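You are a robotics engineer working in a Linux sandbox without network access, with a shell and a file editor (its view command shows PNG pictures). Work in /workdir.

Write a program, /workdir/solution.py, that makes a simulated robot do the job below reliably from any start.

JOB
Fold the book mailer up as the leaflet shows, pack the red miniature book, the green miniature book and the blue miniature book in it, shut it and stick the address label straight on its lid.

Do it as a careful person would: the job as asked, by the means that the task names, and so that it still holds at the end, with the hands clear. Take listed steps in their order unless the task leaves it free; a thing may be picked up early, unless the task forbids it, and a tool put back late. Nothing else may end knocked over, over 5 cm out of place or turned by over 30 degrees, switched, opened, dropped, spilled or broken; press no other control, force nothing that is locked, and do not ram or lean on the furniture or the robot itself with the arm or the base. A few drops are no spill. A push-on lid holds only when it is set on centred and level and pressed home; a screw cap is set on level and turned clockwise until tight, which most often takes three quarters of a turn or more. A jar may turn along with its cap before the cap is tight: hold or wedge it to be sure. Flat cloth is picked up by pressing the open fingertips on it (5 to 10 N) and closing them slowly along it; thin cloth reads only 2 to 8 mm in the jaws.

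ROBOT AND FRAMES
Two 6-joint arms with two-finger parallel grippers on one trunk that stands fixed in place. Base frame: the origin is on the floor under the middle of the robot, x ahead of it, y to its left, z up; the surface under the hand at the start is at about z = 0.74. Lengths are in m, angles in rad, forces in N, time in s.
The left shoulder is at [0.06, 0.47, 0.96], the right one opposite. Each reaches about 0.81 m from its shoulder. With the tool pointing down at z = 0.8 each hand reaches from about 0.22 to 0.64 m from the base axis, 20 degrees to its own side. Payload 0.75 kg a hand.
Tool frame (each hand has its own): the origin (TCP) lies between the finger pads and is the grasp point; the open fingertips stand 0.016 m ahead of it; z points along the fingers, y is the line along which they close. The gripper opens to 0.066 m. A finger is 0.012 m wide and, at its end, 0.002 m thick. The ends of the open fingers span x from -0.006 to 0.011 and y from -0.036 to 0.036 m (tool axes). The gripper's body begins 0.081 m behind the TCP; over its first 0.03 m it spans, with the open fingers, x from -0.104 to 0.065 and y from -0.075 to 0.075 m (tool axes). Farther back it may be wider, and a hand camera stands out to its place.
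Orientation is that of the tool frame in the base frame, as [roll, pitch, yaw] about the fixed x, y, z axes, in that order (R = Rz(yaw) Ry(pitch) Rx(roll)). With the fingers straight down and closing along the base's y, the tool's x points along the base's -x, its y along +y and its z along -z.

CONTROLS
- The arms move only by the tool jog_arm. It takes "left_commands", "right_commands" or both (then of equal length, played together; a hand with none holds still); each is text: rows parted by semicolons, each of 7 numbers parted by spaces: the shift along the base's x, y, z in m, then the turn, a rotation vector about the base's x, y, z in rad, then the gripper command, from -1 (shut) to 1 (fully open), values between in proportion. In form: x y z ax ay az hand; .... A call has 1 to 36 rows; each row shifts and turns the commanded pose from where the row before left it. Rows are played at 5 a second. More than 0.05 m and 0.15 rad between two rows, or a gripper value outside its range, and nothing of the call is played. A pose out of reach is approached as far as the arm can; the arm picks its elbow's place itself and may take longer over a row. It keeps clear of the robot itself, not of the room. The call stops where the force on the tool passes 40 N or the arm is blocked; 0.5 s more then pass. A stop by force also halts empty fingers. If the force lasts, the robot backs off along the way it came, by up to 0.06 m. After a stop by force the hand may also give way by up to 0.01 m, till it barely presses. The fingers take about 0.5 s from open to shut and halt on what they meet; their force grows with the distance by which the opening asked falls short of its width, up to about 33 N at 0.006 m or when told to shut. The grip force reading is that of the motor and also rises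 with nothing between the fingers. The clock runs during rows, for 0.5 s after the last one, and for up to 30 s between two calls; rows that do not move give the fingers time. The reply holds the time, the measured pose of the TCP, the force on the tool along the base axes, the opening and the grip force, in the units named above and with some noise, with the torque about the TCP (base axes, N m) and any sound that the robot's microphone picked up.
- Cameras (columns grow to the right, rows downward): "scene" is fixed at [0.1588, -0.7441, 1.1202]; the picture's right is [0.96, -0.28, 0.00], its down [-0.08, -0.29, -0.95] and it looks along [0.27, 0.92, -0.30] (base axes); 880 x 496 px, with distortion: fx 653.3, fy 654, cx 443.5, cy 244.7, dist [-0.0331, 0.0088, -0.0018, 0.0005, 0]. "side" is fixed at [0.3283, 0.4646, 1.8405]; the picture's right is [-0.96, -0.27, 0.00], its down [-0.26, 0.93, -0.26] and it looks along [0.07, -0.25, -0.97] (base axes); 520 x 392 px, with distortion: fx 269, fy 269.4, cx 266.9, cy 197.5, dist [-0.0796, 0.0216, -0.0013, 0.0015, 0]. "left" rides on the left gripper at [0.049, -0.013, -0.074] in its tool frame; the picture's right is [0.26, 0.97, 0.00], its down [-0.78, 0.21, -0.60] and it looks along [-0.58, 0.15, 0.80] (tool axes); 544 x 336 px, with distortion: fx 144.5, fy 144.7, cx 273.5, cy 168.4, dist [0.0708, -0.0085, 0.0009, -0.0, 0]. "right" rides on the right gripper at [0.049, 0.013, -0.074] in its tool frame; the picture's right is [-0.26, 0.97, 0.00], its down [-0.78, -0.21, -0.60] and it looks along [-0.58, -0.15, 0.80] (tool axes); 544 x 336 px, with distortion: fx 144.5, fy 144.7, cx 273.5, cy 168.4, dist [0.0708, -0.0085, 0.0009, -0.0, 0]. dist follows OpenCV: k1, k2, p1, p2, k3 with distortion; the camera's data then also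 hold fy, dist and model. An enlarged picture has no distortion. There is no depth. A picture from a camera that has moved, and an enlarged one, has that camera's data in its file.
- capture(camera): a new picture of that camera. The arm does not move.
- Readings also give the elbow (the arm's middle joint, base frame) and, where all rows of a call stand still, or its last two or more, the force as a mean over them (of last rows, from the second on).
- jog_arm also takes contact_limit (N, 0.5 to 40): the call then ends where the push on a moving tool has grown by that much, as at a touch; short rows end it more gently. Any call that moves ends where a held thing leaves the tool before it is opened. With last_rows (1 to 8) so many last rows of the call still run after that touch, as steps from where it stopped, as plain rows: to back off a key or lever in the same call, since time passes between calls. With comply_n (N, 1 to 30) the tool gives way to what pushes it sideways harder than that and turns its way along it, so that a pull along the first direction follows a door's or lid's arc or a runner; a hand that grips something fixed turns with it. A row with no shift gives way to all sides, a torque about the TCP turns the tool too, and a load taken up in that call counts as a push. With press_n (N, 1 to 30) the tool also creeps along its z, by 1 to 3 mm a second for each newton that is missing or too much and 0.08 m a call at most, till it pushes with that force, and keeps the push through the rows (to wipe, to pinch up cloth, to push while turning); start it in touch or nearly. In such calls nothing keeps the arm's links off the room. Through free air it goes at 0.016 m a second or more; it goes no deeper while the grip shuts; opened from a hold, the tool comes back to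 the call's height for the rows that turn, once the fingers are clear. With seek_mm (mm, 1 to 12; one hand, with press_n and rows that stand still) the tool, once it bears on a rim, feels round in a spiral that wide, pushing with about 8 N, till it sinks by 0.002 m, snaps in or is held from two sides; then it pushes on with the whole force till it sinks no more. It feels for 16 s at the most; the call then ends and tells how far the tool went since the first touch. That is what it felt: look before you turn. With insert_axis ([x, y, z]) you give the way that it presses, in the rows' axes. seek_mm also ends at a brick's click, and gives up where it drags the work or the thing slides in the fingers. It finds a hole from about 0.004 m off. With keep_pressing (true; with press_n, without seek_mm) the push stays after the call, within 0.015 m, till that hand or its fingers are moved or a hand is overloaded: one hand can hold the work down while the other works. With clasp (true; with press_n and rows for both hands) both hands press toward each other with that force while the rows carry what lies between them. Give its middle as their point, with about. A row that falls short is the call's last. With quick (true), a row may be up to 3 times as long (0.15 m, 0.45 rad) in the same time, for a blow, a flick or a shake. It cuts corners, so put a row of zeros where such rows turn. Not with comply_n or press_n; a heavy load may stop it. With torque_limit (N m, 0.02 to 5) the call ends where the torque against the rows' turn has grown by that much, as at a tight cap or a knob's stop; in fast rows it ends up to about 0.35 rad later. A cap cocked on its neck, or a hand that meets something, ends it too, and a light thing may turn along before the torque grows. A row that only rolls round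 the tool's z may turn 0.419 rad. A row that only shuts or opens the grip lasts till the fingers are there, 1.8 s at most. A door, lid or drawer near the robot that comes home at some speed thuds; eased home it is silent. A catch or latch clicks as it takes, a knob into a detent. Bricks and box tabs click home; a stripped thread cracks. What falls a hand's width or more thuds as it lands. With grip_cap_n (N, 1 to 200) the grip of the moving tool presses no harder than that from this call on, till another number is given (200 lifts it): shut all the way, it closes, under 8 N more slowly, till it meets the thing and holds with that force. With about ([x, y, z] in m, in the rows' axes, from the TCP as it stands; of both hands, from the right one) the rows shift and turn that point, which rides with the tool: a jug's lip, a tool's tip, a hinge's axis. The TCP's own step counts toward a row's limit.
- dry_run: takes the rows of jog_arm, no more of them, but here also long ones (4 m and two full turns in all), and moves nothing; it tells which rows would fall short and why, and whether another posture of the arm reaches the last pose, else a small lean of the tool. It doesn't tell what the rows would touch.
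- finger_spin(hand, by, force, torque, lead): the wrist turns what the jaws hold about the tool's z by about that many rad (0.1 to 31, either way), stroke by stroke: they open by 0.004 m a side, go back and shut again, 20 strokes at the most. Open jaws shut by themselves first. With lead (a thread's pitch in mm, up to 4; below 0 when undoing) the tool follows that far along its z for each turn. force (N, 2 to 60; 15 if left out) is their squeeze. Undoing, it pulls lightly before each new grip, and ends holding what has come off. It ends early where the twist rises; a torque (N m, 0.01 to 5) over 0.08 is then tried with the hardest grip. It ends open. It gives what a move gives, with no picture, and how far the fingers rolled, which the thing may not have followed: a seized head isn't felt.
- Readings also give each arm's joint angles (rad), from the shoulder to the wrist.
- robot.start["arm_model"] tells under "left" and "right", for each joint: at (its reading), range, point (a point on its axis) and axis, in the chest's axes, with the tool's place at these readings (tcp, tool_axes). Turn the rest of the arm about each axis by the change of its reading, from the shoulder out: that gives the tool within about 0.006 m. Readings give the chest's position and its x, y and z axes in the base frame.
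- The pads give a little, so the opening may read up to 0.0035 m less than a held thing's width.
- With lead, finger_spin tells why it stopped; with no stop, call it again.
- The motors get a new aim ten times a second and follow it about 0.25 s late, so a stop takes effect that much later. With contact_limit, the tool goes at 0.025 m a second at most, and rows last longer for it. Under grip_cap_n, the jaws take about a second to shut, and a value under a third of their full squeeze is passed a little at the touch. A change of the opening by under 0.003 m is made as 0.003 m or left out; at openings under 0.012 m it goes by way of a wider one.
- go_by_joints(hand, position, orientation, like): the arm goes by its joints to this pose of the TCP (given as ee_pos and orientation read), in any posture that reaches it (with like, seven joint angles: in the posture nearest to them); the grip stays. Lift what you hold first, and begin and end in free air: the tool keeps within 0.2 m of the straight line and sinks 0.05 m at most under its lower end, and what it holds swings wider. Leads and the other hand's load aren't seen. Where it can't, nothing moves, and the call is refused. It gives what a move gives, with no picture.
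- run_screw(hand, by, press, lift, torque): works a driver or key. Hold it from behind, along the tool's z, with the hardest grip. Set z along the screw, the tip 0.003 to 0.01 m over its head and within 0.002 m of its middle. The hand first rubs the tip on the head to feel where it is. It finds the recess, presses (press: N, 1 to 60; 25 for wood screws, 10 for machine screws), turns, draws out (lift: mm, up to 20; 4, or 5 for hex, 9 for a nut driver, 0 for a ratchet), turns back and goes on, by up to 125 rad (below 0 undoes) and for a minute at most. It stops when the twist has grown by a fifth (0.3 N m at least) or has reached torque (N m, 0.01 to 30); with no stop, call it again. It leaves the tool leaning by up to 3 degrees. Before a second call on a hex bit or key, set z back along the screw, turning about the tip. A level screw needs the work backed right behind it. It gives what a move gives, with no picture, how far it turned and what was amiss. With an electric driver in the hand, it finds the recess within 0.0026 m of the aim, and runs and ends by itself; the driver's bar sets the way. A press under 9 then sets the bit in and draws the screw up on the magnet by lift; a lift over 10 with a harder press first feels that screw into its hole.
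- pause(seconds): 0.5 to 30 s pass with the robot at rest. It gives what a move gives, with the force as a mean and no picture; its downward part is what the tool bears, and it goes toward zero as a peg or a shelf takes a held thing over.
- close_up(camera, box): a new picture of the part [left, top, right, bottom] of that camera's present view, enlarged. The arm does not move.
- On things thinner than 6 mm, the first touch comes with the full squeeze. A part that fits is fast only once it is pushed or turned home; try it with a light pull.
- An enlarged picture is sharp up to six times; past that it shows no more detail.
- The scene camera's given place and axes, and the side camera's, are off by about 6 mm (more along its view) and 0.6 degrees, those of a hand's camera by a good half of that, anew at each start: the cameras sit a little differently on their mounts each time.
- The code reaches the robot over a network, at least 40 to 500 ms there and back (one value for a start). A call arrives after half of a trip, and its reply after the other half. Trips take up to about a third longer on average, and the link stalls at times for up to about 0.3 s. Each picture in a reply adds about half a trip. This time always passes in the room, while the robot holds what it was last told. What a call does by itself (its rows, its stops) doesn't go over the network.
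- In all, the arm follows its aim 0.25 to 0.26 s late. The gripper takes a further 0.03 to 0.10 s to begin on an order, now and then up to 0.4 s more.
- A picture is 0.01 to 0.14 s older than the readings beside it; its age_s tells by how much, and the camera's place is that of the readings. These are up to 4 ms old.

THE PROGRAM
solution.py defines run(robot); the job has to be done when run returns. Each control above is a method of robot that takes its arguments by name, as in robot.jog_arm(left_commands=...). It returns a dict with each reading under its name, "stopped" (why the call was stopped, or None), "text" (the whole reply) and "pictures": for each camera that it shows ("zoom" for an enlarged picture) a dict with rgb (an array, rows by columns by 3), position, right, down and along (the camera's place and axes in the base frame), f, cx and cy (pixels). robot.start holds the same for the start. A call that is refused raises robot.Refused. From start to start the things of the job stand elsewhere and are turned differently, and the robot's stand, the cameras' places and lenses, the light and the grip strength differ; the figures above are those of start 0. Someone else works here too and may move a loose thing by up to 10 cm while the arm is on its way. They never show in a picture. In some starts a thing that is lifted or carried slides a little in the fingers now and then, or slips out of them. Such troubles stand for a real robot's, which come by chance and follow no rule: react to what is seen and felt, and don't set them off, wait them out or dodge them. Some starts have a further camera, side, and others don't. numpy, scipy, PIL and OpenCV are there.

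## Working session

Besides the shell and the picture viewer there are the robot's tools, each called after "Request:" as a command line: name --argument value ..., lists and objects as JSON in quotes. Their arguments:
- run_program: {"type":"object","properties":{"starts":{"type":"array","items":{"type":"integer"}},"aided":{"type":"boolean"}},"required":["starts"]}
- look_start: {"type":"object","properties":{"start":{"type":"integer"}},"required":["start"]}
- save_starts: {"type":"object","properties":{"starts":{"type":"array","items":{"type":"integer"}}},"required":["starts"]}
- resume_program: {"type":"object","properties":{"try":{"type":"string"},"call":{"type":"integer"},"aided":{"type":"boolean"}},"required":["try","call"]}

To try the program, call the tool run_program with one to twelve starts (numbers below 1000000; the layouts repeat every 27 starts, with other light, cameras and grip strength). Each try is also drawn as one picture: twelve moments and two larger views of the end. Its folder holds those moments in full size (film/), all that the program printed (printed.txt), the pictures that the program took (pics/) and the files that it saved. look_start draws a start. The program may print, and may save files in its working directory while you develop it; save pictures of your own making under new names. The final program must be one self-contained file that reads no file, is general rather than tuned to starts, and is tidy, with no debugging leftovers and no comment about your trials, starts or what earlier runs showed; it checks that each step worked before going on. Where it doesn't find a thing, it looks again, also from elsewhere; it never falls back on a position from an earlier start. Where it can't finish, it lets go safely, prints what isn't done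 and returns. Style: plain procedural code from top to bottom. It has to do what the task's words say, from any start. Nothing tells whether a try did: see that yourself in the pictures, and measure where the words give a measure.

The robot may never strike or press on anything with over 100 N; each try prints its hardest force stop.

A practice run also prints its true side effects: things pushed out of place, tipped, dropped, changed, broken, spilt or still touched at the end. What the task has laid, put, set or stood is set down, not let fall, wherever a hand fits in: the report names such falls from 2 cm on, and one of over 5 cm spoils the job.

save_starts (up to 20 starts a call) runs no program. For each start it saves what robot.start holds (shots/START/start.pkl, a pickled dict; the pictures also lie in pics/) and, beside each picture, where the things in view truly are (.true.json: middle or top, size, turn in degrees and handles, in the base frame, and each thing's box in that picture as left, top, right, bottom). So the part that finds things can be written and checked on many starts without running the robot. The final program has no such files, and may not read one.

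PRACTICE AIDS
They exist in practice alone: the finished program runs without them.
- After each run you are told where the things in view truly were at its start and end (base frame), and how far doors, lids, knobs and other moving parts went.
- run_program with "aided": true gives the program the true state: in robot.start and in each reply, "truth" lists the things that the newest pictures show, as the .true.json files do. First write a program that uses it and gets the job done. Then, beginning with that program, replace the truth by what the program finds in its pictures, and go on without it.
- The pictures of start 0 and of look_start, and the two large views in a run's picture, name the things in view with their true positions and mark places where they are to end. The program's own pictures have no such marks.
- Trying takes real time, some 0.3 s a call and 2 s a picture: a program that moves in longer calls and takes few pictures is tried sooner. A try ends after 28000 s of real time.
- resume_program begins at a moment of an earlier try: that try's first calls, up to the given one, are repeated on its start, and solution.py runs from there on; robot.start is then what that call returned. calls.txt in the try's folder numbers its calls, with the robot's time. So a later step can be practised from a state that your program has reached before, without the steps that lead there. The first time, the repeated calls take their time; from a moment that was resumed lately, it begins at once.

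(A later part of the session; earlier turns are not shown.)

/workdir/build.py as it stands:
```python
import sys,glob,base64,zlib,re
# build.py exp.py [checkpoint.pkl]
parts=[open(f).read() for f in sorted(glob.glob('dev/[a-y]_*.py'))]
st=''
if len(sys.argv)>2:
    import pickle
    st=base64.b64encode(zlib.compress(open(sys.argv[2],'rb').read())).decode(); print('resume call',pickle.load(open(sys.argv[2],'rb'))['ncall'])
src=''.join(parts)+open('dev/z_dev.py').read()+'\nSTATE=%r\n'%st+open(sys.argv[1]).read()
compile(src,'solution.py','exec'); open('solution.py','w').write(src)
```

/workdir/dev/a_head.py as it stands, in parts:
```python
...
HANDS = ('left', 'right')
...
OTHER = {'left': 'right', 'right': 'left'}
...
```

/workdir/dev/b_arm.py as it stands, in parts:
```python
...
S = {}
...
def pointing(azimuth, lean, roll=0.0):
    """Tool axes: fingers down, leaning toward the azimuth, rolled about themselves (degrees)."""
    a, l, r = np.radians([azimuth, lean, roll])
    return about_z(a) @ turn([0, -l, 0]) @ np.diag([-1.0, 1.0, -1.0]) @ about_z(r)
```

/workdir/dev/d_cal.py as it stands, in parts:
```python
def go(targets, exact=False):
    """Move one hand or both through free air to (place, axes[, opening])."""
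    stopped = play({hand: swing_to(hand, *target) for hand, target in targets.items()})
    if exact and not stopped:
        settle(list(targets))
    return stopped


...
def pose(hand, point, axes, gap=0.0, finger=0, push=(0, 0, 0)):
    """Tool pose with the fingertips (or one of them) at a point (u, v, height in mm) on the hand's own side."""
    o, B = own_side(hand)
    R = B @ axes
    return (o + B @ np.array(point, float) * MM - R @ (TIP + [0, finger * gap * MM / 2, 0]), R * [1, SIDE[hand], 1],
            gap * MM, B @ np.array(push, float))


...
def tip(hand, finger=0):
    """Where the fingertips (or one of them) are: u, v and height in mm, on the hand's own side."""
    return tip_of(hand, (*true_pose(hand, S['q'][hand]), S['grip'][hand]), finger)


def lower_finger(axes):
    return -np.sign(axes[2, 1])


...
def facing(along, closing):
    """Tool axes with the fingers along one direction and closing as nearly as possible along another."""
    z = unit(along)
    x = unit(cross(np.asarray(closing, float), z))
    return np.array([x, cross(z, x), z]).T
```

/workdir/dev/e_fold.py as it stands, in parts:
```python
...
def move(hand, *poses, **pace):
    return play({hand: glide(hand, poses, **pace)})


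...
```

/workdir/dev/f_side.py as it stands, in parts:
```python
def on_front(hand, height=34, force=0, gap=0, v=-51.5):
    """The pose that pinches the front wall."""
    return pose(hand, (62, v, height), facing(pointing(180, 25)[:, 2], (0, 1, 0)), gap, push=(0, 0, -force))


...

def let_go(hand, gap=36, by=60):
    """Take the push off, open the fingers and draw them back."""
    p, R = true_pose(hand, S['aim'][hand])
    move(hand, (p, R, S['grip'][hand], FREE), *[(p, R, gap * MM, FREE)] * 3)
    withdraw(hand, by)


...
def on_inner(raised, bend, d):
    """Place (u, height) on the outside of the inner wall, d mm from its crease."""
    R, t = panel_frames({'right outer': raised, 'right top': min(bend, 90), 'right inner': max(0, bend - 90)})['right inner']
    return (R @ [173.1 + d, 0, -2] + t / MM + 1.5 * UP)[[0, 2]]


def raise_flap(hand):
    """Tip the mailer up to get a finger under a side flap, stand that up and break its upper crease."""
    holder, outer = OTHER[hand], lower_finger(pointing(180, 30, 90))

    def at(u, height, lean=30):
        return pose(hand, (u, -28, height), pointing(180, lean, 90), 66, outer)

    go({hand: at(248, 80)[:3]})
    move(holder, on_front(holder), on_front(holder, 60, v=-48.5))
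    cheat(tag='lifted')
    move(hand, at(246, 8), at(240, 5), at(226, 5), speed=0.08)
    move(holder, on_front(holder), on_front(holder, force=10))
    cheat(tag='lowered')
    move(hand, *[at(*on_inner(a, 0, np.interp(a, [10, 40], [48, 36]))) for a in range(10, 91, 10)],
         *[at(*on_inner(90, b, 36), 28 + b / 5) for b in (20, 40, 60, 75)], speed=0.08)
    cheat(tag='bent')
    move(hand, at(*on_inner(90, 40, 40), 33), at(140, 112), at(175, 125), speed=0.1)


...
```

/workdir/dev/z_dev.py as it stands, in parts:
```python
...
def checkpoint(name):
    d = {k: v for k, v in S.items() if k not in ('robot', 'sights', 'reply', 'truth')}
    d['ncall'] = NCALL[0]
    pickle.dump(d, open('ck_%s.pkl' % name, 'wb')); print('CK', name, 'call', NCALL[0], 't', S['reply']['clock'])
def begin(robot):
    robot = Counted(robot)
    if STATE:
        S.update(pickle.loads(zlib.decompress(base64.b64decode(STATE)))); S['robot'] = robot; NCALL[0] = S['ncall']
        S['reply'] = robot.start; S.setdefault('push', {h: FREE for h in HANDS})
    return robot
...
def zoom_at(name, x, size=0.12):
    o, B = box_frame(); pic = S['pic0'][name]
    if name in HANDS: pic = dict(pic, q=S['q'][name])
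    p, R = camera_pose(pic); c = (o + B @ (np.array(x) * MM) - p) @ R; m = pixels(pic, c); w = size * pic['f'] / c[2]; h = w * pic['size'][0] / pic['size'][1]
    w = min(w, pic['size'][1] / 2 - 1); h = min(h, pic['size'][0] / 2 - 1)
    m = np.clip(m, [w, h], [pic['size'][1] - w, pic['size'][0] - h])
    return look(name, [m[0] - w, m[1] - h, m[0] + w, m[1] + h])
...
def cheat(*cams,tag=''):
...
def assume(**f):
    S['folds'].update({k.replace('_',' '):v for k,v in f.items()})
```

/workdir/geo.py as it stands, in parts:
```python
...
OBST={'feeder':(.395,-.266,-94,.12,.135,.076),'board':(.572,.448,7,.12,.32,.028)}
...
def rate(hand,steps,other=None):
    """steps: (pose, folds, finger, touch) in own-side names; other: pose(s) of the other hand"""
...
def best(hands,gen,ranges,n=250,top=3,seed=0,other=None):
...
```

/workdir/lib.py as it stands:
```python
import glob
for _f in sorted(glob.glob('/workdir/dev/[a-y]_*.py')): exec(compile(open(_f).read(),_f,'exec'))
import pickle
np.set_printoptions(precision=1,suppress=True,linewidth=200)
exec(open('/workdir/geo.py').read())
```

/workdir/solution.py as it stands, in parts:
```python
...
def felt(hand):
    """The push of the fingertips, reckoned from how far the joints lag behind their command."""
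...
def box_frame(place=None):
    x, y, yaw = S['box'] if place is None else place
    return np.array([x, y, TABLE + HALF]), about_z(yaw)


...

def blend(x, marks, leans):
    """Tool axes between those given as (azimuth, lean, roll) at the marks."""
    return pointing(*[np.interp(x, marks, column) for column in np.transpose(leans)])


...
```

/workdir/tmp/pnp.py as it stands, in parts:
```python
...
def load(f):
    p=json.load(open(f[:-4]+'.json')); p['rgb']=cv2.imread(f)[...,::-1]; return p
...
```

Request:
resume_program --try "runs/043_start15" --call 142 --aided true

```text
start 15: the program ran to its end; ended at 290 s after 17 calls; force stops 0; side effects: parcel front is still touched; parcel left inner is still touched; picture: runs/046_start15/film.png
truly, at the start (base frame, m): book mailer middle [0.338, 0.037, 0.741], turned -91.0 degrees; miniature book middle [0.586, 0.341, 0.76], turned 4.0 degrees; book mailer inside top [0.342, 0.036, 0.743], turned -91.0 degrees; miniature book middle [0.572, 0.448, 0.76], turned 7.0 degrees; miniature book middle [0.559, 0.555, 0.76], turned 10.0 degrees; address label middle [0.358, -0.263, 0.815], turned -94.0 degrees; book mailer back wall middle [0.422, 0.036, 0.741], turned to -0.0 degrees (shut 90.0, open 0.0); book mailer right outer wall middle [0.337, -0.098, 0.741], turned to -0.0 degrees (shut 90.0, open 0.0); book mailer front wall middle [0.256, 0.037, 0.741], turned to 0.0 degrees (shut 90.0, open 0.0); book mailer right back ear middle [0.419, -0.087, 0.741], turned to 0.0 degrees (shut 90.0, open 0.0); book mailer right front ear middle [0.256, -0.085, 0.741], turned to -0.0 degrees (shut 90.0, open 0.0); book mailer right wall top middle [0.337, -0.133, 0.741], turned to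 -0.0 degrees (shut 90.0, open 0.0); book mailer lid middle [0.503, 0.035, 0.741], turned to -0.0 degrees (shut 90.0, open 0.0); book mailer right inner wall middle [0.336, -0.167, 0.741], turned to -0.0 degrees (shut 90.0, open 0.0); book mailer right lid wing middle [0.502, -0.08, 0.741], turned to 0.0 degrees (shut 90.0, open 0.0); book mailer left outer wall middle [0.34, 0.172, 0.741], turned to -0.0 degrees (shut 90.0, open 0.0)
truly, at the end (base frame, m): book mailer middle [0.426, 0.036, 0.741], turned -96.0 degrees; miniature book middle [0.586, 0.341, 0.76], turned 4.0 degrees; book mailer inside top [0.43, 0.036, 0.743], turned -96.0 degrees; miniature book middle [0.572, 0.448, 0.76], turned 7.0 degrees; miniature book middle [0.559, 0.555, 0.76], turned 10.0 degrees; address label middle [0.358, -0.263, 0.815], turned -94.0 degrees; book mailer left front ear middle [0.408, 0.139, 0.772], turned to 89.5 degrees (shut 90.0, open 0.0); book mailer left outer wall middle [0.437, 0.139, 0.773], turned to 88.9 degrees (shut 90.0, open 0.0); book mailer left inner wall middle [0.435, 0.124, 0.778], turned to 95.9 degrees (shut 90.0, open 0.0); book mailer left wall top middle [0.437, 0.137, 0.806], turned to 66.1 degrees (shut 90.0, open 0.0); book mailer right front ear middle [0.357, -0.079, 0.772], turned to -13.3 degrees (shut 90.0, open 0.0); book mailer left back ear middle [0.47, 0.132, 0.775], turned to 89.2 degrees (shut 90.0, open 0.0); book mailer front wall middle [0.375, 0.041, 0.773], turned to 90.1 degrees (shut 90.0, open 0.0); book mailer right outer wall middle [0.412, -0.098, 0.742], turned to 0.2 degrees (shut 90.0, open 0.0); book mailer right wall top middle [0.408, -0.133, 0.742], turned to 0.1 degrees (shut 90.0, open 0.0); book mailer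 right back ear middle [0.474, -0.092, 0.77], turned to -13.5 degrees (shut 90.0, open 0.0)
truly, parts that move: book mailer back wall turns from 90 (shut) to 0 (open) degrees: -0 at the start, -0 to 88.7 on the way, 80.4 at the end; book mailer right outer wall turns from 90 (shut) to 0 (open) degrees: -0 at the start, -0 to 0.2 on the way, 0.2 at the end; book mailer front wall turns from 90 (shut) to 0 (open) degrees: 0 at the start, 0 to 91.6 on the way, 90.1 at the end; book mailer right back ear turns from 90 (shut) to 0 (open) degrees: 0 at the start, -13.5 to 0 on the way, -13.5 at the end; book mailer right front ear turns from 90 (shut) to 0 (open) degrees: -0 at the start, -13.3 to -0 on the way, -13.3 at the end; book mailer right wall top turns from 90 (shut) to 0 (open) degrees: -0 at the start, -0 to 0.1 on the way, 0.1 at the end; book mailer lid turns from 90 (shut) to 0 (open) degrees: -0 at the start, -0.2 to -0 on the way, -0.2 at the end; book mailer right inner wall turns from 90 (shut) to 0 (open) degrees: -0 at the start, -0 to -0 on the way, -0 at the end
  108 B=80 F=90 LBE=106 LFE=101 LI=10 LO=87 LT=85 RBE=-14 RFE=-13 RW=-17 | [425.3  36.2 -95.8]
     [ 79.6 -20.6  65.6]
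  125 B=81 F=90 LBE=102 LFE=101 LI=48 LO=91 LT=71 L=-2 RBE=-14 RFE=-13 RW=-17 | [425.2  36.4 -95.8]
  168 B=80 F=90 LBE=92 LFE=94 LI=90 LO=90 LT=76 L=-2 RBE=-14 RFE=-13 RW=-17 | [425.5  36.3 -95.9]
  176 B=80 F=90 LBE=89 LFE=90 LI=97 LO=89 LT=75 RBE=-14 RFE=-13 RW=-17 | [425.6  36.  -95.9]
  gap 10 B=81 F=90 LBE=90 LFE=90 LI=109 LO=90 LT=69 RBE=-14 RFE=-13 RW=-17 | [426.   36.1 -96. ]
     gap 0.0104
  gap 7 B=81 F=90 LBE=90 LFE=90 LI=110 LO=90 LT=70 RBE=-14 RFE=-13 RW=-17 | [426.   35.9 -96. ]
     gap 0.009
CK down call 156 t 286.8
  rolled B=81 F=90 LBE=89 LFE=90 LI=96 LO=89 LT=66 RBE=-14 RFE=-13 RW=-17 | [426.   36.  -96.1] [-0.2 -0.4 -4.1]
CK left call 159 t 289.2
```

```bash
cd /workdir
cat > tmp/s9.py <<'E'
exec(open('lib.py').read())
S.update(pickle.load(open('runs/043_start15/ck_raised.pkl','rb')))
S['box']=np.array([.39,.04,np.radians(-90)]); OBST.clear()
def presser(h,v=5,lean=58): A=pointing(180,lean,90); return [pose(h,(93,v,66),A,0,lower_finger(A))]
def F(b,done): 
    f={'back':88,'front':88,'left outer':90,'left top':90,'left inner':b-90,'left back ear':90,'left front ear':90}
    if done: f.update({'right outer':90,'right top':90,'right inner':90,'right back ear':90,'right front ear':90})
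    return f
def gen(h,v,az,lean,roll,d):
    out=[]
    for b in (90,135,180):
        u,z=on_inner(90,b,d if b>150 else 42); out.append((pose(h,(-u,v,z),pointing(az,lean,roll)),F(b,h=='left'),0,['left inner']))
    return out
for lo,hi in ((-170,-60),(-60,60),(60,179)):
    print(lo,hi)
    x=best(['right'],gen,[(-30,15),(130,200),(25,60),(lo,hi),(30,50)],n=200,other=presser,top=2)
for h in HANDS:
  for v in (-28,-10,5,15):
    for lean in (50,58,65):
        f={'back':88,'front':88,'right outer':90,'right top':90,'right inner':10,'right back ear':90,'right front ear':90}
        r=rate(h,[(presser(h,v,lean)[0],f,0,['right outer','right top','right inner','right back ear','right front ear'])]); print(h[0],v,lean,'%d'%(r[0][0]*1000),r[0][1],end=' | ')
    print()
E
python3 tmp/s9.py
```

```text
-170 -60
-3 r f-12/left front ear @2 [-25, 162, 25, -137, 30]
-3 r f-12/left front ear @2 [-25, 162, 25, -137, 30]
-60 60
-2 r plate/front @2 [-30, 200, 46, -60, 49]
-2 r plate/front @2 [-30, 200, 46, -60, 50]
60 179
-3 r f-14/front @2 [-30, 174, 30, 137, 30]
-3 r f-14/front @2 [-30, 174, 30, 137, 30]
l -28 50 14 f11/front @0 | l -28 58 1 roll @0 | l -28 65 -7 roll @0 | 
l -10 50 23 roll @0 | l -10 58 6 roll @0 | l -10 65 -3 roll @0 | 
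l 5 50 17 f15/left wing @0 | l 5 58 10 roll @0 | l 5 65 0 roll @0 | 
l 15 50 7 f15/left wing @0 | l 15 58 7 f-15/left wing @0 | l 15 65 3 roll @0 | 
r -28 50 14 f-11/front @0 | r -28 58 0 roll @0 | r -28 65 -14 roll @0 | 
r -10 50 24 mount/right wing @0 | r -10 58 5 roll @0 | r -10 65 -8 roll @0 | 
r 5 50 17 f-15/right wing @0 | r 5 58 10 roll @0 | r 5 65 -4 roll @0 | 
r 15 50 7 f-15/right wing @0 | r 15 58 7 f15/right wing @0 | r 15 65 -1 roll @0 | 
```

```bash
cd /workdir && sed -i "s/0,\['left inner'\]/0,['left inner','left front ear','left back ear','left top','left outer']/; s/(130,200),(25,60)/(130,200),(30,60)/; /^for h in HANDS/,\$d" tmp/s9.py && sed -i 's/v=5,lean=58/v=0,lean=55/' tmp/s9.py && python3 tmp/s9.py
```

```text
-170 -60
-1 r l finger-f-13 @2 [-7, 178, 58, -91, 36]
-2 r l finger-f-13 @2 [-9, 178, 56, -89, 36]
-60 60
-2 r l finger-f-14 @2 [-30, 200, 48, -60, 47]
-3 r l finger-f-14 @2 [-30, 200, 47, -60, 47]
60 179
-6 r l finger-f14 @2 [-23, 159, 34, 130, 36]
-6 r f-15/front @2 [-24, 156, 33, 126, 36]
```

```bash
cd /workdir && sed -i 's/v=0,lean=55/v=10,lean=52/; s/(93,v,66)/(95,v,66)/' tmp/s9.py && python3 tmp/s9.py
```

```text
-170 -60
-3 r l finger-f-14 @2 [-19, 192, 49, -60, 33]
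-3 r l finger-f-14 @2 [-19, 192, 49, -60, 34]
-60 60
-3 r r finger-f-10 @2 [-27, 191, 36, -32, 41]
-3 r plate/lid @2 [-27, 187, 38, -25, 41]
60 179
-1 r f-15/front @2 [-16, 166, 41, 139, 33]
-1 r f-15/front @2 [-15, 161, 42, 142, 32]
```

```bash
cd /workdir && python3 - <<'E'
s=open('dev/f_side.py').read()
a=s.index('def raise_flap')
s=s[:a]+'''def on_flap(hand, u, height, lean=30, gap=66, v=-28, force=0):
    """The pose that puts the lower finger on a side flap."""
    axes = pointing(180, lean, 90)
    return pose(hand, (u, v, height), axes, gap, lower_finger(axes), (0, 0, -force))


def raise_flap(hand):
    """Tip the mailer up to get a finger under a side flap, stand that up and fold it in level over the ears."""
    holder = OTHER[hand]
    go({hand: on_flap(hand, 248, 80)[:3]})
    move(holder, on_front(holder), on_front(holder, 60, v=-48.5))
    move(hand, *[on_flap(hand, *x) for x in [(246, 8), (240, 5), (226, 5)]], speed=0.08)
    move(holder, on_front(holder), on_front(holder, force=10))
    move(hand, *[on_flap(hand, *on_inner(a, 0, np.interp(a, [10, 40, 90], [48, 36, 24]))) for a in range(10, 91, 10)],
         *[on_flap(hand, *on_inner(90, b, d), 30 + b / 4.5, 66 - b * 0.6, b * 0.4 - 28) for b, d in [(20, 20), (40, 17), (60, 15), (80, 15), (100, 14)]],
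         speed=0.08)
    cheat(tag='bent')
    move(hand, on_flap(hand, 93, 66, 52, 0, 12, 3), on_flap(hand, 93, 66, 52, 0, 12, 6))
    cheat(tag='pressed'); print('    ', tip(hand))


def roll_flap(hand):
    """Roll the inner wall down over the ears from inside while this hand presses on the wall's top."""
    roller = OTHER[hand]
    axes = facing(pointing(180, 26)[:, 2], (0, 1, 0))

    def at(u, height, gap=36):
        return pose(roller, (-u, -30, height), axes, gap, 1)

    def rolled(bend, gap=36):
        u, height = on_inner(90, bend, 38)
        return at(u - np.interp(bend, [90, 150], [0, 4.5]), height + np.interp(bend, [90, 150], [2, -1]), gap)

    move(roller, on_front(roller), *[on_front(roller, gap=36)] * 3, on_front(roller, 85, gap=36), at(55, 85), speed=0.12)
    cheat(tag='free')
    move(roller, *[rolled(b, 26) for b in range(80, 151, 10)], speed=0.05)
    cheat(tag='150')
    move(roller, *[rolled(b, 24) for b in (160, 170, 180, 184)], speed=0.05)
    cheat(tag='184'); print('    ', tip(roller, 1), tip(hand))
    checkpoint('down')
    for force in (12, 20):
        move(hand, *[on_flap(hand, 93, 66, 52, 0, 12, force)] * 2)
        cheat(tag='press %d' % force)
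    move(roller, rolled(190, 24), rolled(190, 24))
    cheat(tag='190'); print('    ', tip(roller, 1), tip(hand))
    checkpoint('home')
    move(roller, rolled(150, 36), at(60, 50))
    cheat(roller, tag='off')
'''
open('dev/f_side.py','w').write(s)
E
cat > exp/e21.py <<'E'
def run(robot):
    robot=begin(robot)
    raise_flap('left'); assume(left_outer=90,left_top=88); checkpoint('raised')
    roll_flap('left'); checkpoint('left')
E
python3 build.py exp/e21.py runs/043_start15/ck_ears.pkl && python3 mock.py -q -v
```

```text
resume call 132
0 raise_flap:867 15  l[15, 20, 112, 41, 49, -13]
1 raise_flap:868 6  r[50, 35, 90, 23, 36, 127]
2 raise_flap:869 7  l[18, 31, 112, 50, 39, -21]
3 raise_flap:870 6  r[50, 38, 91, 26, 33, 125]
4 raise_flap:871 23  l[24, 38, 98, 74, 50, -30]
5 raise_flap:875 3  l[22, 38, 99, 73, 50, -31]
6 roll_flap:891 13  r[56, 53, 52, 14, 53, 144]
7 roll_flap:893 9  r[57, 62, 44, 15, 52, 144]
time 22.80000000000001Traceback (most recent call last):
  File "solution.py", line 895, in roll_flap
    move(roller, *[rolled(b, 24) for b in (160, 170, 180, 184)], speed=0.05)
    ~~~~^^^^^^^^^^^^^^^^^^^^^^^^^^^^^^^^^^^^^^^^^^^^^^^^^^^^^^^^^^^^^^^^^^^^
  File "solution.py", line 632, in move
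    return play({hand: glide(hand, poses, **pace)})
                       ~~~~~^^^^^^^^^^^^^^^^^^^^^
  File "solution.py", line 243, in glide
    raise Trouble('the %s hand cannot reach %s' % (hand, np.round(p, 3)))
sol.Trouble: the right hand cannot reach [0.4 0.1 0.8]
```

```bash
cd /workdir && python3 - <<'E'
s=open('dev/f_side.py').read()
s=s.replace('def let_go','''def carry(hand, target):
    """Draw the mailer to another place by its pinched front wall."""
    start, poses = S['box'].copy(), []
    for part in np.linspace(0, 1, 6):
        S['box'] = start + part * (target - start)
        poses.append(on_front(hand, 37))
    move(hand, *poses, on_front(hand), on_front(hand, force=10), speed=0.08)


def let_go''')
open('dev/f_side.py','w').write(s)
E
cat > exp/e21.py <<'E'
def run(robot):
    robot=begin(robot)
    carry('right',np.array([.365,.045,-np.pi/2])); cheat(tag='carried'); checkpoint('ears')
    raise_flap('left'); assume(left_outer=90,left_top=88); checkpoint('raised')
    roll_flap('left'); checkpoint('left')
E
python3 build.py exp/e21.py runs/043_start15/ck_ears.pkl && python3 mock.py -q -v
```

```text
resume call 132
0 carry:827 10  r[54, 35, 98, 29, 31, 119]
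1 raise_flap:876 16  l[19, 7, 132, 49, 38, -13]
2 raise_flap:877 6  r[54, 32, 97, 27, 34, 122]
3 raise_flap:878 7  l[23, 21, 132, 67, 28, -31]
4 raise_flap:879 6  r[54, 35, 98, 29, 31, 119]
5 raise_flap:880 23  l[28, 29, 119, 91, 42, -43]
6 raise_flap:884 3  l[26, 28, 120, 90, 42, -44]
7 roll_flap:900 13  r[61, 46, 65, 16, 48, 140]
8 roll_flap:902 9  r[61, 55, 59, 17, 45, 140]
9 roll_flap:904 4 hands 8 l finger-f14 r[62, 60, 49, 15, 49, 143]
10 roll_flap:908 2 hands 8 r finger-f-11 l[26, 28, 120, 90, 42, -44]
11 roll_flap:908 3 hands 8 r finger-f-11 l[26, 28, 120, 90, 42, -44]
12 roll_flap:910 2 hands 5 r finger-f-12 r[62, 61, 47, 15, 50, 143]
13 roll_flap:913 7 hands 10 r finger-f-11 r[61, 50, 64, 17, 45, 139]
time 33.40000000000002
```

```bash
cd /workdir && sed -i 's/(-u, -30, height)/(-u, -35, height)/; s/93, 66, 52, 0, 12,/95, 66, 52, 0, 15,/g; s/rolled(b, 26)/rolled(b, 24)/; s/rolled(b, 24) for b in (160/rolled(b, 20) for b in (160/; s/rolled(190, 24), rolled(190, 24)/rolled(190, 20), rolled(190, 20)/' dev/f_side.py && python3 build.py exp/e21.py runs/043_start15/ck_ears.pkl && python3 mock.py -q
```

```text
resume call 132
9 roll_flap:904 4 hands 15 r finger-f-12
10 roll_flap:908 2 hands 15 r finger-f-12
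11 roll_flap:908 3 hands 15 r finger-f-12
12 roll_flap:910 2 hands 12 r finger-f-12
13 roll_flap:913 7 hands 16 r finger-f-12
time 33.40000000000002
```

Request:
resume_program --try "runs/043_start15" --call 132 --aided true

```text
start 15: the program crashed; ended at 283 s after 20 calls; force stops 1, the hardest at 42 N; side effects: parcel left inner is still touched; parcel front is still touched; parcel left dust is still touched; picture: runs/047_start15/film.png
truly, at the start (base frame, m): book mailer middle [0.338, 0.037, 0.741], turned -91.0 degrees; miniature book middle [0.586, 0.341, 0.76], turned 4.0 degrees; book mailer inside top [0.342, 0.036, 0.743], turned -91.0 degrees; miniature book middle [0.572, 0.448, 0.76], turned 7.0 degrees; miniature book middle [0.559, 0.555, 0.76], turned 10.0 degrees; address label middle [0.358, -0.263, 0.815], turned -94.0 degrees; book mailer back wall middle [0.422, 0.036, 0.741], turned to -0.0 degrees (shut 90.0, open 0.0); book mailer right outer wall middle [0.337, -0.098, 0.741], turned to -0.0 degrees (shut 90.0, open 0.0); book mailer front wall middle [0.256, 0.037, 0.741], turned to 0.0 degrees (shut 90.0, open 0.0); book mailer right back ear middle [0.419, -0.087, 0.741], turned to 0.0 degrees (shut 90.0, open 0.0); book mailer right front ear middle [0.256, -0.085, 0.741], turned to -0.0 degrees (shut 90.0, open 0.0); book mailer right wall top middle [0.337, -0.133, 0.741], turned to -0.0 degrees (shut 90.0, open 0.0); book mailer lid middle [0.503, 0.035, 0.741], turned to -0.0 degrees (shut 90.0, open 0.0); book mailer right inner wall middle [0.336, -0.167, 0.741], turned to -0.0 degrees (shut 90.0, open 0.0); book mailer right lid wing middle [0.502, -0.08, 0.741], turned to 0.0 degrees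 (shut 90.0, open 0.0); book mailer left outer wall middle [0.34, 0.172, 0.741], turned to -0.0 degrees (shut 90.0, open 0.0)
truly, at the end (base frame, m): book mailer middle [0.413, 0.119, 0.741], turned -106.0 degrees; miniature book middle [0.586, 0.341, 0.76], turned 4.0 degrees; book mailer inside top [0.416, 0.118, 0.743], turned -106.0 degrees; miniature book middle [0.572, 0.448, 0.76], turned 7.0 degrees; miniature book middle [0.559, 0.555, 0.76], turned 10.0 degrees; address label middle [0.358, -0.263, 0.815], turned -94.0 degrees; book mailer left inner wall middle [0.433, 0.189, 0.8], turned to 51.3 degrees (shut 90.0, open 0.0); book mailer left wall top middle [0.442, 0.22, 0.806], turned to 59.1 degrees (shut 90.0, open 0.0); book mailer front wall middle [0.358, 0.135, 0.772], turned to 79.9 degrees (shut 90.0, open 0.0); book mailer left back ear middle [0.471, 0.188, 0.772], turned to 138.4 degrees (shut 90.0, open 0.0); book mailer left outer wall middle [0.442, 0.221, 0.773], turned to 85.3 degrees (shut 90.0, open 0.0); book mailer left front ear middle [0.406, 0.22, 0.775], turned to 101.0 degrees (shut 90.0, open 0.0); book mailer left lid wing middle [0.496, 0.214, 0.854], turned to -0.6 degrees (shut 90.0, open 0.0); book mailer back wall middle [0.462, 0.104, 0.773], turned to 89.6 degrees (shut 90.0, open 0.0); book mailer lid middle [0.463, 0.104, 0.854], turned to -0.2 degrees (shut 90.0, open 0.0); book mailer right front ear middle [0.319, 0.019, 0.77], turned to -13.3 degrees (shut 90.0, open 0.0)
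truly, parts that move: book mailer back wall turns from 90 (shut) to 0 (open) degrees: -0 at the start, -0 to 89.6 on the way, 89.6 at the end; book mailer right outer wall turns from 90 (shut) to 0 (open) degrees: -0 at the start, -0 to 0.3 on the way, 0.2 at the end; book mailer front wall turns from 90 (shut) to 0 (open) degrees: 0 at the start, 0 to 91.6 on the way, 79.9 at the end; book mailer right back ear turns from 90 (shut) to 0 (open) degrees: 0 at the start, -13.5 to 0 on the way, -13.5 at the end; book mailer right front ear turns from 90 (shut) to 0 (open) degrees: -0 at the start, -13.3 to -0 on the way, -13.3 at the end; book mailer right wall top turns from 90 (shut) to 0 (open) degrees: -0 at the start, -0 to 0.1 on the way, 0.1 at the end; book mailer lid turns from 90 (shut) to 0 (open) degrees: -0 at the start, -0.2 to -0 on the way, -0.2 at the end; book mailer right inner wall turns from 90 (shut) to 0 (open) degrees: -0 at the start, -0 to -0 on the way, -0 at the end
  carried B=84 F=89 LBE=101 LFE=101 RBE=-14 RFE=-13 RW=-17 | [369.   43.6 -90.8]
CK ears call 134 t 247.3
stopped: stopped in row 23 (left hand): the force on the tool passed its limit at 42 N (the readings are from after the stop); the commanded pose is now the measured one
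  bent B=80 F=90 LBE=101 LFE=104 LI=-18 LO=86 LT=52 RBE=-14 RFE=-13 RW=-17 | [384.8  35.  -95.4]
  pressed B=80 F=89 LBE=103 LFE=101 LI=30 LO=73 LT=77 RBE=-14 RFE=-13 RW=-17 | [388.2  33.  -95.2]
     [85.2  7.2 67.5]
CK raised call 142 t 267.1
  free B=80 F=83 LBE=103 LFE=101 LI=31 LO=73 LT=76 RBE=-14 RFE=-13 RW=-17 | [389.5  33.4 -94.6]
  150 B=84 F=83 LBE=121 LFE=101 LI=42 LO=79 LT=66 RBE=-14 RFE=-13 RW=-17 | [387.8  45.4 -98.4]
  184 B=87 F=83 LBE=132 LFE=101 LI=44 LO=83 LT=65 RBE=-14 RFE=-13 RW=-17 | [ 391.8   82.7 -106.3]
     [-64. -22.  60.] [47.4  4.8 60.7]
CK down call 148 t 277.1
  press 12 B=89 F=82 LBE=139 LFE=101 LI=50 LO=85 LT=60 RBE=-14 RFE=-13 RW=-17 | [ 404.9  103.9 -106.2]
  press 20 B=90 F=80 LBE=139 LFE=101 LI=51 LO=85 LT=59 RBE=-14 RFE=-13 RW=-17 | [ 412.6  118.7 -106.3]
Traceback (most recent call last):
  File "solution.py", line 1015, in run
    roll_flap('left'); checkpoint('left')
    ~~~~~~~~~^^^^^^^^
  File "solution.py", line 910, in roll_flap
    move(roller, rolled(190, 20), rolled(190, 20))
    ~~~~^^^^^^^^^^^^^^^^^^^^^^^^^^^^^^^^^^^^^^^^^^
  File "solution.py", line 632, in move
    return play({hand: glide(hand, poses, **pace)})
                       ~~~~~^^^^^^^^^^^^^^^^^^^^^
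  File "solution.py", line 243, in glide
    raise Trouble('the %s hand cannot reach %s' % (hand, np.round(p, 3)))
<run_path>.Trouble: the right hand cannot reach [0.4 0.2 0.8]
```

```bash
cd /workdir && sed -i 's/30 + b \/ 4.5, 66 - b \* 0.6, b \* 0.4 - 28/30 + b \/ 4.5, 66, b * 0.4 - 28/' dev/f_side.py && cat > exp/e21.py <<'E'
def run(robot):
    robot=begin(robot)
    raise_flap('left'); assume(left_outer=90,left_top=88); checkpoint('raised')
    roll_flap('left'); checkpoint('left')
E
python3 build.py exp/e21.py runs/047_start15/ck_ears.pkl && python3 mock.py -q
```

```text
resume call 134
8 roll_flap:904 4 hands 15 r finger-f-12
9 roll_flap:908 2 hands 15 l finger-f14
10 roll_flap:908 3 hands 15 r finger-f-12
11 roll_flap:910 2 hands 12 r finger-f-12
12 roll_flap:913 7 hands 16 r finger-f-12
time 31.40000000000002
```

Request:
resume_program --try "runs/047_start15" --call 134 --aided true

```text
start 15: the program crashed; ended at 283 s after 18 calls; force stops 0; side effects: parcel front is still touched; parcel right front ear is still touched; parcel left inner is still touched; picture: runs/048_start15/film.png
truly, at the start (base frame, m): book mailer middle [0.338, 0.037, 0.741], turned -91.0 degrees; miniature book middle [0.586, 0.341, 0.76], turned 4.0 degrees; book mailer inside top [0.342, 0.036, 0.743], turned -91.0 degrees; miniature book middle [0.572, 0.448, 0.76], turned 7.0 degrees; miniature book middle [0.559, 0.555, 0.76], turned 10.0 degrees; address label middle [0.358, -0.263, 0.815], turned -94.0 degrees; book mailer back wall middle [0.422, 0.036, 0.741], turned to -0.0 degrees (shut 90.0, open 0.0); book mailer right outer wall middle [0.337, -0.098, 0.741], turned to -0.0 degrees (shut 90.0, open 0.0); book mailer front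 wall middle [0.256, 0.037, 0.741], turned to 0.0 degrees (shut 90.0, open 0.0); book mailer right back ear middle [0.419, -0.087, 0.741], turned to 0.0 degrees (shut 90.0, open 0.0); book mailer right front ear middle [0.256, -0.085, 0.741], turned to -0.0 degrees (shut 90.0, open 0.0); book mailer right wall top middle [0.337, -0.133, 0.741], turned to -0.0 degrees (shut 90.0, open 0.0); book mailer lid middle [0.503, 0.035, 0.741], turned to -0.0 degrees (shut 90.0, open 0.0); book mailer right inner wall middle [0.336, -0.167, 0.741], turned to -0.0 degrees (shut 90.0, open 0.0); book mailer right lid wing middle [0.502, -0.08, 0.741], turned to 0.0 degrees (shut 90.0, open 0.0); book mailer left outer wall middle [0.34, 0.172, 0.741], turned to -0.0 degrees (shut 90.0, open 0.0)
truly, at the end (base frame, m): book mailer middle [0.323, 0.09, 0.741], turned -135.0 degrees; miniature book middle [0.586, 0.341, 0.76], turned 4.0 degrees; book mailer inside top [0.326, 0.087, 0.743], turned -135.0 degrees; miniature book middle [0.572, 0.448, 0.76], turned 7.0 degrees; miniature book middle [0.559, 0.555, 0.76], turned 10.0 degrees; address label middle [0.358, -0.263, 0.815], turned -94.0 degrees; book mailer left wall top middle [0.406, 0.173, 0.804], turned to 71.2 degrees (shut 90.0, open 0.0); book mailer left inner wall middle [0.382, 0.149, 0.803], turned to 39.2 degrees (shut 90.0, open 0.0); book mailer left back ear middle [0.415, 0.136, 0.774], turned to 94.7 degrees (shut 90.0, open 0.0); book mailer left outer wall middle [0.402, 0.169, 0.772], turned to 74.3 degrees (shut 90.0, open 0.0); book mailer left lid wing middle [0.45, 0.125, 0.854], turned to 0.9 degrees (shut 90.0, open 0.0); book mailer left front ear middle [0.368, 0.179, 0.773], turned to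 101.1 degrees (shut 90.0, open 0.0); book mailer front wall middle [0.285, 0.127, 0.773], turned to 86.1 degrees (shut 90.0, open 0.0); book mailer back wall middle [0.362, 0.051, 0.773], turned to 83.1 degrees (shut 90.0, open 0.0); book mailer lid middle [0.369, 0.044, 0.854], turned to -0.2 degrees (shut 90.0, open 0.0); book mailer tuck flap middle [0.376, 0.037, 0.931], turned to 0.0 degrees (shut 90.0, open 0.0)
truly, parts that move: book mailer back wall turns from 90 (shut) to 0 (open) degrees: -0 at the start, -0 to 83.1 on the way, 83.1 at the end; book mailer right outer wall turns from 90 (shut) to 0 (open) degrees: -0 at the start, -0 to 0.3 on the way, 0.3 at the end; book mailer front wall turns from 90 (shut) to 0 (open) degrees: 0 at the start, 0 to 90.4 on the way, 86.1 at the end; book mailer right back ear turns from 90 (shut) to 0 (open) degrees: 0 at the start, -13.5 to 0 on the way, -13.5 at the end; book mailer right front ear turns from 90 (shut) to 0 (open) degrees: -0 at the start, -13.3 to -0 on the way, -13.3 at the end; book mailer right wall top turns from 90 (shut) to 0 (open) degrees: -0 at the start, -0 to 0.1 on the way, 0.1 at the end; book mailer lid turns from 90 (shut) to 0 (open) degrees: -0 at the start, -0.2 to -0 on the way, -0.2 at the end; book mailer right inner wall turns from 90 (shut) to 0 (open) degrees: -0 at the start, -0 to -0 on the way, -0 at the end
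  bent B=80 F=90 LBE=101 LFE=104 LI=15 LO=91 LT=81 RBE=-14 RFE=-13 RW=-17 | [373.2  42.2 -91.9]
  pressed B=80 F=90 LBE=96 LFE=101 LI=9 LO=74 LT=91 RBE=-14 RFE=-13 RW=-17 | [373.2  42.1 -91.9]
     [92.2 13.3 67.8]
CK raised call 142 t 266.7
  free B=80 F=83 LBE=96 LFE=101 LI=9 LO=73 LT=92 RBE=-14 RFE=-13 RW=-17 | [373.3  42.2 -91.9]
  150 B=81 F=84 LBE=88 LFE=101 LI=46 LO=72 LT=65 RBE=-14 RFE=-13 RW=-17 | [ 366.8   55.  -101.5]
  184 B=82 F=88 LBE=95 LFE=101 LI=43 LO=75 LT=67 RBE=-14 RFE=-13 RW=-17 | [ 323.1   89.5 -134.9]
     [-70.  -40.9  64.4] [87.3 14.8 66.1]
CK down call 148 t 276.7
  press 12 B=83 F=86 LBE=96 LFE=101 LI=39 LO=75 LT=71 RBE=-14 RFE=-13 RW=-17 | [ 323.    89.5 -134.9]
  press 20 B=83 F=86 LBE=95 LFE=101 LI=39 LO=74 LT=71 RBE=-14 RFE=-13 RW=-17 | [ 322.8   89.4 -134.9]
Traceback (most recent call last):
  File "solution.py", line 1014, in run
    roll_flap('left'); checkpoint('left')
    ~~~~~~~~~^^^^^^^^
  File "solution.py", line 910, in roll_flap
    move(roller, rolled(190, 20), rolled(190, 20))
    ~~~~^^^^^^^^^^^^^^^^^^^^^^^^^^^^^^^^^^^^^^^^^^
  File "solution.py", line 632, in move
    return play({hand: glide(hand, poses, **pace)})
                       ~~~~~^^^^^^^^^^^^^^^^^^^^^
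  File "solution.py", line 243, in glide
    raise Trouble('the %s hand cannot reach %s' % (hand, np.round(p, 3)))
<run_path>.Trouble: the right hand cannot reach [0.4 0.2 0.8]
```

```bash
cd /workdir
python3 - <<'E'
s=open('runs/042_start15/solution.py').read()
a=s.index('def steady_back'); b=s.index('def blend')
open('exp/e23.py','w').write(s[a:b]+'''
def run(robot):
    robot=begin(robot)
    hand='left'
    def at(h,gap,f=0,u=100.3): return pose(hand,(u,-24,h),pointing(180,3,-90),gap,0,push=(0,0,-f))
    def show(t): cheat(tag=t); print('      ',tip(hand),S['reply'][hand+'_finger_gap'],S['reply'][hand+'_finger_force'],box_frame()[1].T@felt(hand))
    move(hand,*[at(10,13)]*3,at(34,13),at(34,13),*[at(34,8.2)]*4); show('regrip')
    let_go('right'); go({'right':pose('right',(170,0,120),pointing(180,30,0),56)[:3]})
    steady_back('right'); show('back'); checkpoint('both')
    move(hand,at(34,8.2,6),at(24,8.2,6),at(24,8.2,6),speed=.02); show('a')
    move(hand,at(10,8.2,6),at(10,8.2,6),speed=.02); show('b')
    move(hand,*[at(10,0,6)]*4); show('c')
    checkpoint('pressed')
''')
E
python3 build.py exp/e23.py runs/046_start15/ck_down.pkl && python3 mock.py -q
```

```text
resume call 156
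time 24.799999999999983
```

Request:
resume_program --try "runs/046_start15" --call 156 --aided true

```text
start 15: the program ran to its end; ended at 319 s after 18 calls; force stops 0; side effects: parcel back is still touched; parcel right back ear is still touched; parcel left side is still touched; parcel left inner is still touched; picture: runs/049_start15/film.png
truly, at the start (base frame, m): book mailer middle [0.338, 0.037, 0.741], turned -91.0 degrees; miniature book middle [0.586, 0.341, 0.76], turned 4.0 degrees; book mailer inside top [0.342, 0.036, 0.743], turned -91.0 degrees; miniature book middle [0.572, 0.448, 0.76], turned 7.0 degrees; miniature book middle [0.559, 0.555, 0.76], turned 10.0 degrees; address label middle [0.358, -0.263, 0.815], turned -94.0 degrees; book mailer back wall middle [0.422, 0.036, 0.741], turned to -0.0 degrees (shut 90.0, open 0.0); book mailer right outer wall middle [0.337, -0.098, 0.741], turned to -0.0 degrees (shut 90.0, open 0.0); book mailer front wall middle [0.256, 0.037, 0.741], turned to 0.0 degrees (shut 90.0, open 0.0); book mailer right back ear middle [0.419, -0.087, 0.741], turned to 0.0 degrees (shut 90.0, open 0.0); book mailer right front ear middle [0.256, -0.085, 0.741], turned to -0.0 degrees (shut 90.0, open 0.0); book mailer right wall top middle [0.337, -0.133, 0.741], turned to -0.0 degrees (shut 90.0, open 0.0); book mailer lid middle [0.503, 0.035, 0.741], turned to -0.0 degrees (shut 90.0, open 0.0); book mailer right inner wall middle [0.336, -0.167, 0.741], turned to -0.0 degrees (shut 90.0, open 0.0); book mailer right lid wing middle [0.502, -0.08, 0.741], turned to 0.0 degrees (shut 90.0, open 0.0); book mailer left outer wall middle [0.34, 0.172, 0.741], turned to -0.0 degrees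 (shut 90.0, open 0.0)
truly, at the end (base frame, m): book mailer middle [0.421, 0.034, 0.745], turned -97.0 degrees; miniature book middle [0.586, 0.341, 0.76], turned 4.0 degrees; book mailer inside top [0.425, 0.034, 0.746], turned -97.0 degrees; miniature book middle [0.572, 0.448, 0.76], turned 7.0 degrees; miniature book middle [0.559, 0.555, 0.76], turned 10.0 degrees; address label middle [0.358, -0.263, 0.815], turned -94.0 degrees; book mailer left front ear middle [0.404, 0.138, 0.772], turned to 89.5 degrees (shut 90.0, open 0.0); book mailer right back ear middle [0.461, -0.092, 0.779], turned to -7.3 degrees (shut 90.0, open 0.0); book mailer left outer wall middle [0.433, 0.138, 0.773], turned to 89.7 degrees (shut 90.0, open 0.0); book mailer left inner wall middle [0.432, 0.132, 0.775], turned to 99.8 degrees (shut 90.0, open 0.0); book mailer left wall top middle [0.433, 0.136, 0.805], turned to 80.5 degrees (shut 90.0, open 0.0); book mailer left back ear middle [0.461, 0.132, 0.771], turned to 89.5 degrees (shut 90.0, open 0.0); book mailer right outer wall middle [0.406, -0.1, 0.75], turned to 0.2 degrees (shut 90.0, open 0.0); book mailer right lid wing middle [0.466, -0.082, 0.862], turned to -17.6 degrees (shut 90.0, open 0.0); book mailer right wall top middle [0.402, -0.134, 0.751], turned to 0.1 degrees (shut 90.0, open 0.0); book mailer back wall middle [0.472, 0.03, 0.777], turned to 90.4 degrees (shut 90.0, open 0.0)
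truly, parts that move: book mailer back wall turns from 90 (shut) to 0 (open) degrees: -0 at the start, -0 to 90.4 on the way, 90.4 at the end; book mailer right outer wall turns from 90 (shut) to 0 (open) degrees: -0 at the start, -0 to 0.2 on the way, 0.2 at the end; book mailer front wall turns from 90 (shut) to 0 (open) degrees: 0 at the start, 0 to 90.6 on the way, 90.5 at the end; book mailer right back ear turns from 90 (shut) to 0 (open) degrees: 0 at the start, -13.5 to 0 on the way, -7.3 at the end; book mailer right front ear turns from 90 (shut) to 0 (open) degrees: -0 at the start, -13.3 to -0 on the way, -13.3 at the end; book mailer right wall top turns from 90 (shut) to 0 (open) degrees: -0 at the start, -0 to 0.1 on the way, 0.1 at the end; book mailer lid turns from 90 (shut) to 0 (open) degrees: -0 at the start, -0 to -0 on the way, -0 at the end; book mailer right inner wall turns from 90 (shut) to 0 (open) degrees: -0 at the start, -0 to -0 on the way, -0 at the end
  regrip B=80 F=91 LBE=90 LFE=90 LI=111 LO=90 LT=69 L=3 RBE=-14 RFE=-13 RW=-17 | [425.9  35.8 -96.3]
       [100.5 -24.1  28.3] 0.009 9.4 [-2.6 -3.2  4.6]
   misfit 9.196776147738174
  back B=89 tilt=7 F=95 LBE=90 LFE=90 LI=110 LO=90 LT=70 L=16 RBE=-7 RFE=-13 RW=-18 | [422.9  34.3 -96.1]
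       [101.2 -19.4  34.6] 0.009 9.0 [-2.9 -3.8  1.5]
CK both call 168 t 311.0
   misfit 7.553256507766726
  a B=90 tilt=3 F=96 LBE=90 LFE=90 LI=102 LO=90 LT=78 L=7 RBE=-7 RFE=-13 RW=-18 | [419.7  35.7 -95.9]
       [100.5 -21.8  24.9] 0.0094 9.8 [  2.3   3.  -10.2]
   SOUND 171 ['heard: click']
   misfit 7.563421729303799
  b B=90 tilt=3 F=95 LBE=90 LFE=90 LI=100 LO=90 LT=80 L=7 RBE=-7 RFE=-13 RW=-18 | [419.7  35.6 -95.9]
       [ 99.9 -21.1  14.3] 0.0091 9.1 [  3.1   3.5 -15.3]
   misfit 7.562270665807835
  c B=90 tilt=3 F=95 LBE=90 LFE=90 LI=100 LO=90 LT=80 L=7 RBE=-7 RFE=-13 RW=-18 | [419.7  35.5 -95.9]
       [100.2 -20.9  13.3] 0.0084 22.9 [  2.4   2.5 -13.6]
CK pressed call 174 t 318.1
```

```bash
cd /workdir
cat > exp/e23.py <<'E'
def run(robot):
    robot=begin(robot)
    let_go('right',56,110); cheat(tag='right off')
    let_go('left',40,80); cheat(tag='free')
    go({'left':pose('left',(120,-20,130),pointing(170,20,-80),66)[:3]}); cheat('left',tag='free'); checkpoint('left')
    zoom_at('scene',(-60,0,35),0.12)
E
python3 build.py exp/e23.py runs/049_start15/ck_pressed.pkl && python3 mock.py -q
```

```text
resume call 174
1 withdraw:638 5 table right -7 cam-feeder
time 8.799999999999997
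```

Request:
resume_program --try "runs/049_start15" --call 174 --aided true

```text
start 15: the program ran to its end; ended at 331 s after 10 calls; force stops 0; side effects: none; picture: runs/050_start15/film.png
truly, at the start (base frame, m): book mailer middle [0.338, 0.037, 0.741], turned -91.0 degrees; miniature book middle [0.586, 0.341, 0.76], turned 4.0 degrees; book mailer inside top [0.342, 0.036, 0.743], turned -91.0 degrees; miniature book middle [0.572, 0.448, 0.76], turned 7.0 degrees; miniature book middle [0.559, 0.555, 0.76], turned 10.0 degrees; address label middle [0.358, -0.263, 0.815], turned -94.0 degrees; book mailer back wall middle [0.422, 0.036, 0.741], turned to -0.0 degrees (shut 90.0, open 0.0); book mailer right outer wall middle [0.337, -0.098, 0.741], turned to -0.0 degrees (shut 90.0, open 0.0); book mailer front wall middle [0.256, 0.037, 0.741], turned to 0.0 degrees (shut 90.0, open 0.0); book mailer right back ear middle [0.419, -0.087, 0.741], turned to 0.0 degrees (shut 90.0, open 0.0); book mailer right front ear middle [0.256, -0.085, 0.741], turned to -0.0 degrees (shut 90.0, open 0.0); book mailer right wall top middle [0.337, -0.133, 0.741], turned to -0.0 degrees (shut 90.0, open 0.0); book mailer lid middle [0.503, 0.035, 0.741], turned to -0.0 degrees (shut 90.0, open 0.0); book mailer right inner wall middle [0.336, -0.167, 0.741], turned to -0.0 degrees (shut 90.0, open 0.0); book mailer right lid wing middle [0.502, -0.08, 0.741], turned to 0.0 degrees (shut 90.0, open 0.0); book mailer left outer wall middle [0.34, 0.172, 0.741], turned to -0.0 degrees (shut 90.0, open 0.0)
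truly, at the end (base frame, m): book mailer middle [0.421, 0.037, 0.741], turned -96.0 degrees; miniature book middle [0.586, 0.341, 0.76], turned 4.0 degrees; book mailer inside top [0.425, 0.036, 0.743], turned -96.0 degrees; miniature book middle [0.572, 0.448, 0.76], turned 7.0 degrees; miniature book middle [0.559, 0.555, 0.76], turned 10.0 degrees; address label middle [0.355, -0.268, 0.815], turned -94.0 degrees; book mailer left lid wing middle [0.483, 0.146, 0.854], turned to 0.9 degrees (shut 90.0, open 0.0); book mailer right lid wing middle [0.466, -0.083, 0.854], turned to -17.6 degrees (shut 90.0, open 0.0); book mailer left wall top middle [0.432, 0.136, 0.805], turned to 79.6 degrees (shut 90.0, open 0.0); book mailer right back ear middle [0.462, -0.091, 0.772], turned to -7.4 degrees (shut 90.0, open 0.0); book mailer left inner wall middle [0.431, 0.132, 0.775], turned to 99.6 degrees (shut 90.0, open 0.0); book mailer left front ear middle [0.403, 0.139, 0.771], turned to 89.5 degrees (shut 90.0, open 0.0); book mailer left outer wall middle [0.432, 0.139, 0.773], turned to 89.6 degrees (shut 90.0, open 0.0); book mailer right inner wall middle [0.399, -0.166, 0.742], turned to -0.0 degrees (shut 90.0, open 0.0); book mailer right wall top middle [0.403, -0.132, 0.742], turned to 0.1 degrees (shut 90.0, open 0.0); book mailer left back ear middle [0.46, 0.133, 0.771], turned to 89.5 degrees (shut 90.0, open 0.0)
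truly, parts that move: book mailer back wall turns from 90 (shut) to 0 (open) degrees: -0 at the start, -0 to 90.4 on the way, 90.4 at the end; book mailer right outer wall turns from 90 (shut) to 0 (open) degrees: -0 at the start, -0 to 0.2 on the way, 0 at the end; book mailer front wall turns from 90 (shut) to 0 (open) degrees: 0 at the start, 0 to 90.6 on the way, 90.2 at the end; book mailer right back ear turns from 90 (shut) to 0 (open) degrees: 0 at the start, -13.5 to 0 on the way, -7.4 at the end; book mailer right front ear turns from 90 (shut) to 0 (open) degrees: -0 at the start, -13.3 to -0 on the way, -13.3 at the end; book mailer right wall top turns from 90 (shut) to 0 (open) degrees: -0 at the start, -0 to 0.1 on the way, 0.1 at the end; book mailer lid turns from 90 (shut) to 0 (open) degrees: -0 at the start, -0 to -0 on the way, -0 at the end; book mailer right inner wall turns from 90 (shut) to 0 (open) degrees: -0 at the start, -0 to -0 on the way, -0 at the end
   misfit 7.470855588918246
  right off B=91 F=90 LBE=90 LFE=90 LI=100 LO=90 LT=81 L=3 RBE=-7 RFE=-13 RO=6 RW=-18 | [420.9  35.8 -96.2]
  free B=91 F=90 LBE=90 LFE=90 LI=100 LO=90 LT=80 RBE=-7 RFE=-13 RW=-18 | [421.1  36.5 -96.1]
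  free B=91 F=90 LBE=90 LFE=90 LI=100 LO=90 LT=80 RBE=-7 RFE=-13 RW=-18 | [421.   36.5 -96.1] [0.1 1.  2.3]
CK left call 183 t 329.3
```

```bash
cd /workdir && cat > exp/e23.py <<'E'
def run(robot):
    robot=begin(robot)
    def at(h,gap,f=0): return pose('left',(100,-20,h),pointing(180,3,-90),gap,0,push=(0,0,-f))
    go({'left':at(90,36)[:3]},True); move('left',at(25,36),*[at(25,0)]*4,at(25,0,15),speed=.08); cheat(tag='held')
    A=pointing(150,30,-30)
    def fing(v,h=56,f=0): return pose('right',(-10,v,h),A,0,0,push=(0,f,0))
    A=pointing(180,35,0)
    def fing(v,h=56,f=0): return pose('right',(30,v,h),A,0,0,push=(0,f,0))
    go({'right':fing(-36,100)[:3]},True); move('right',fing(-36),fing(-46,56,-2),fing(-50,56,-3)); cheat(tag='out'); print(tip('right'),box_frame()[1].T@felt('right'))
    move('right',fing(-56,56,-4),fing(-56,56,-4)); cheat(tag='out2'); print(tip('right'),box_frame()[1].T@felt('right'))
    move('right',fing(-36),fing(-36,100)); cheat(tag='off')
    move('right',fing(-75,100),fing(-75),fing(-56,56,2),fing(-54,56,4),fing(-54,56,4),speed=.08); cheat(tag='in'); print(tip('right'),box_frame()[1].T@felt('right'))
    move('right',fing(-75),fing(-75,100),speed=.08); cheat(tag='off')
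E
python3 build.py exp/e23.py runs/050_start15/ck_left.pkl && python3 mock.py -q
```

```text
resume call 183
time 18.799999999999997
```

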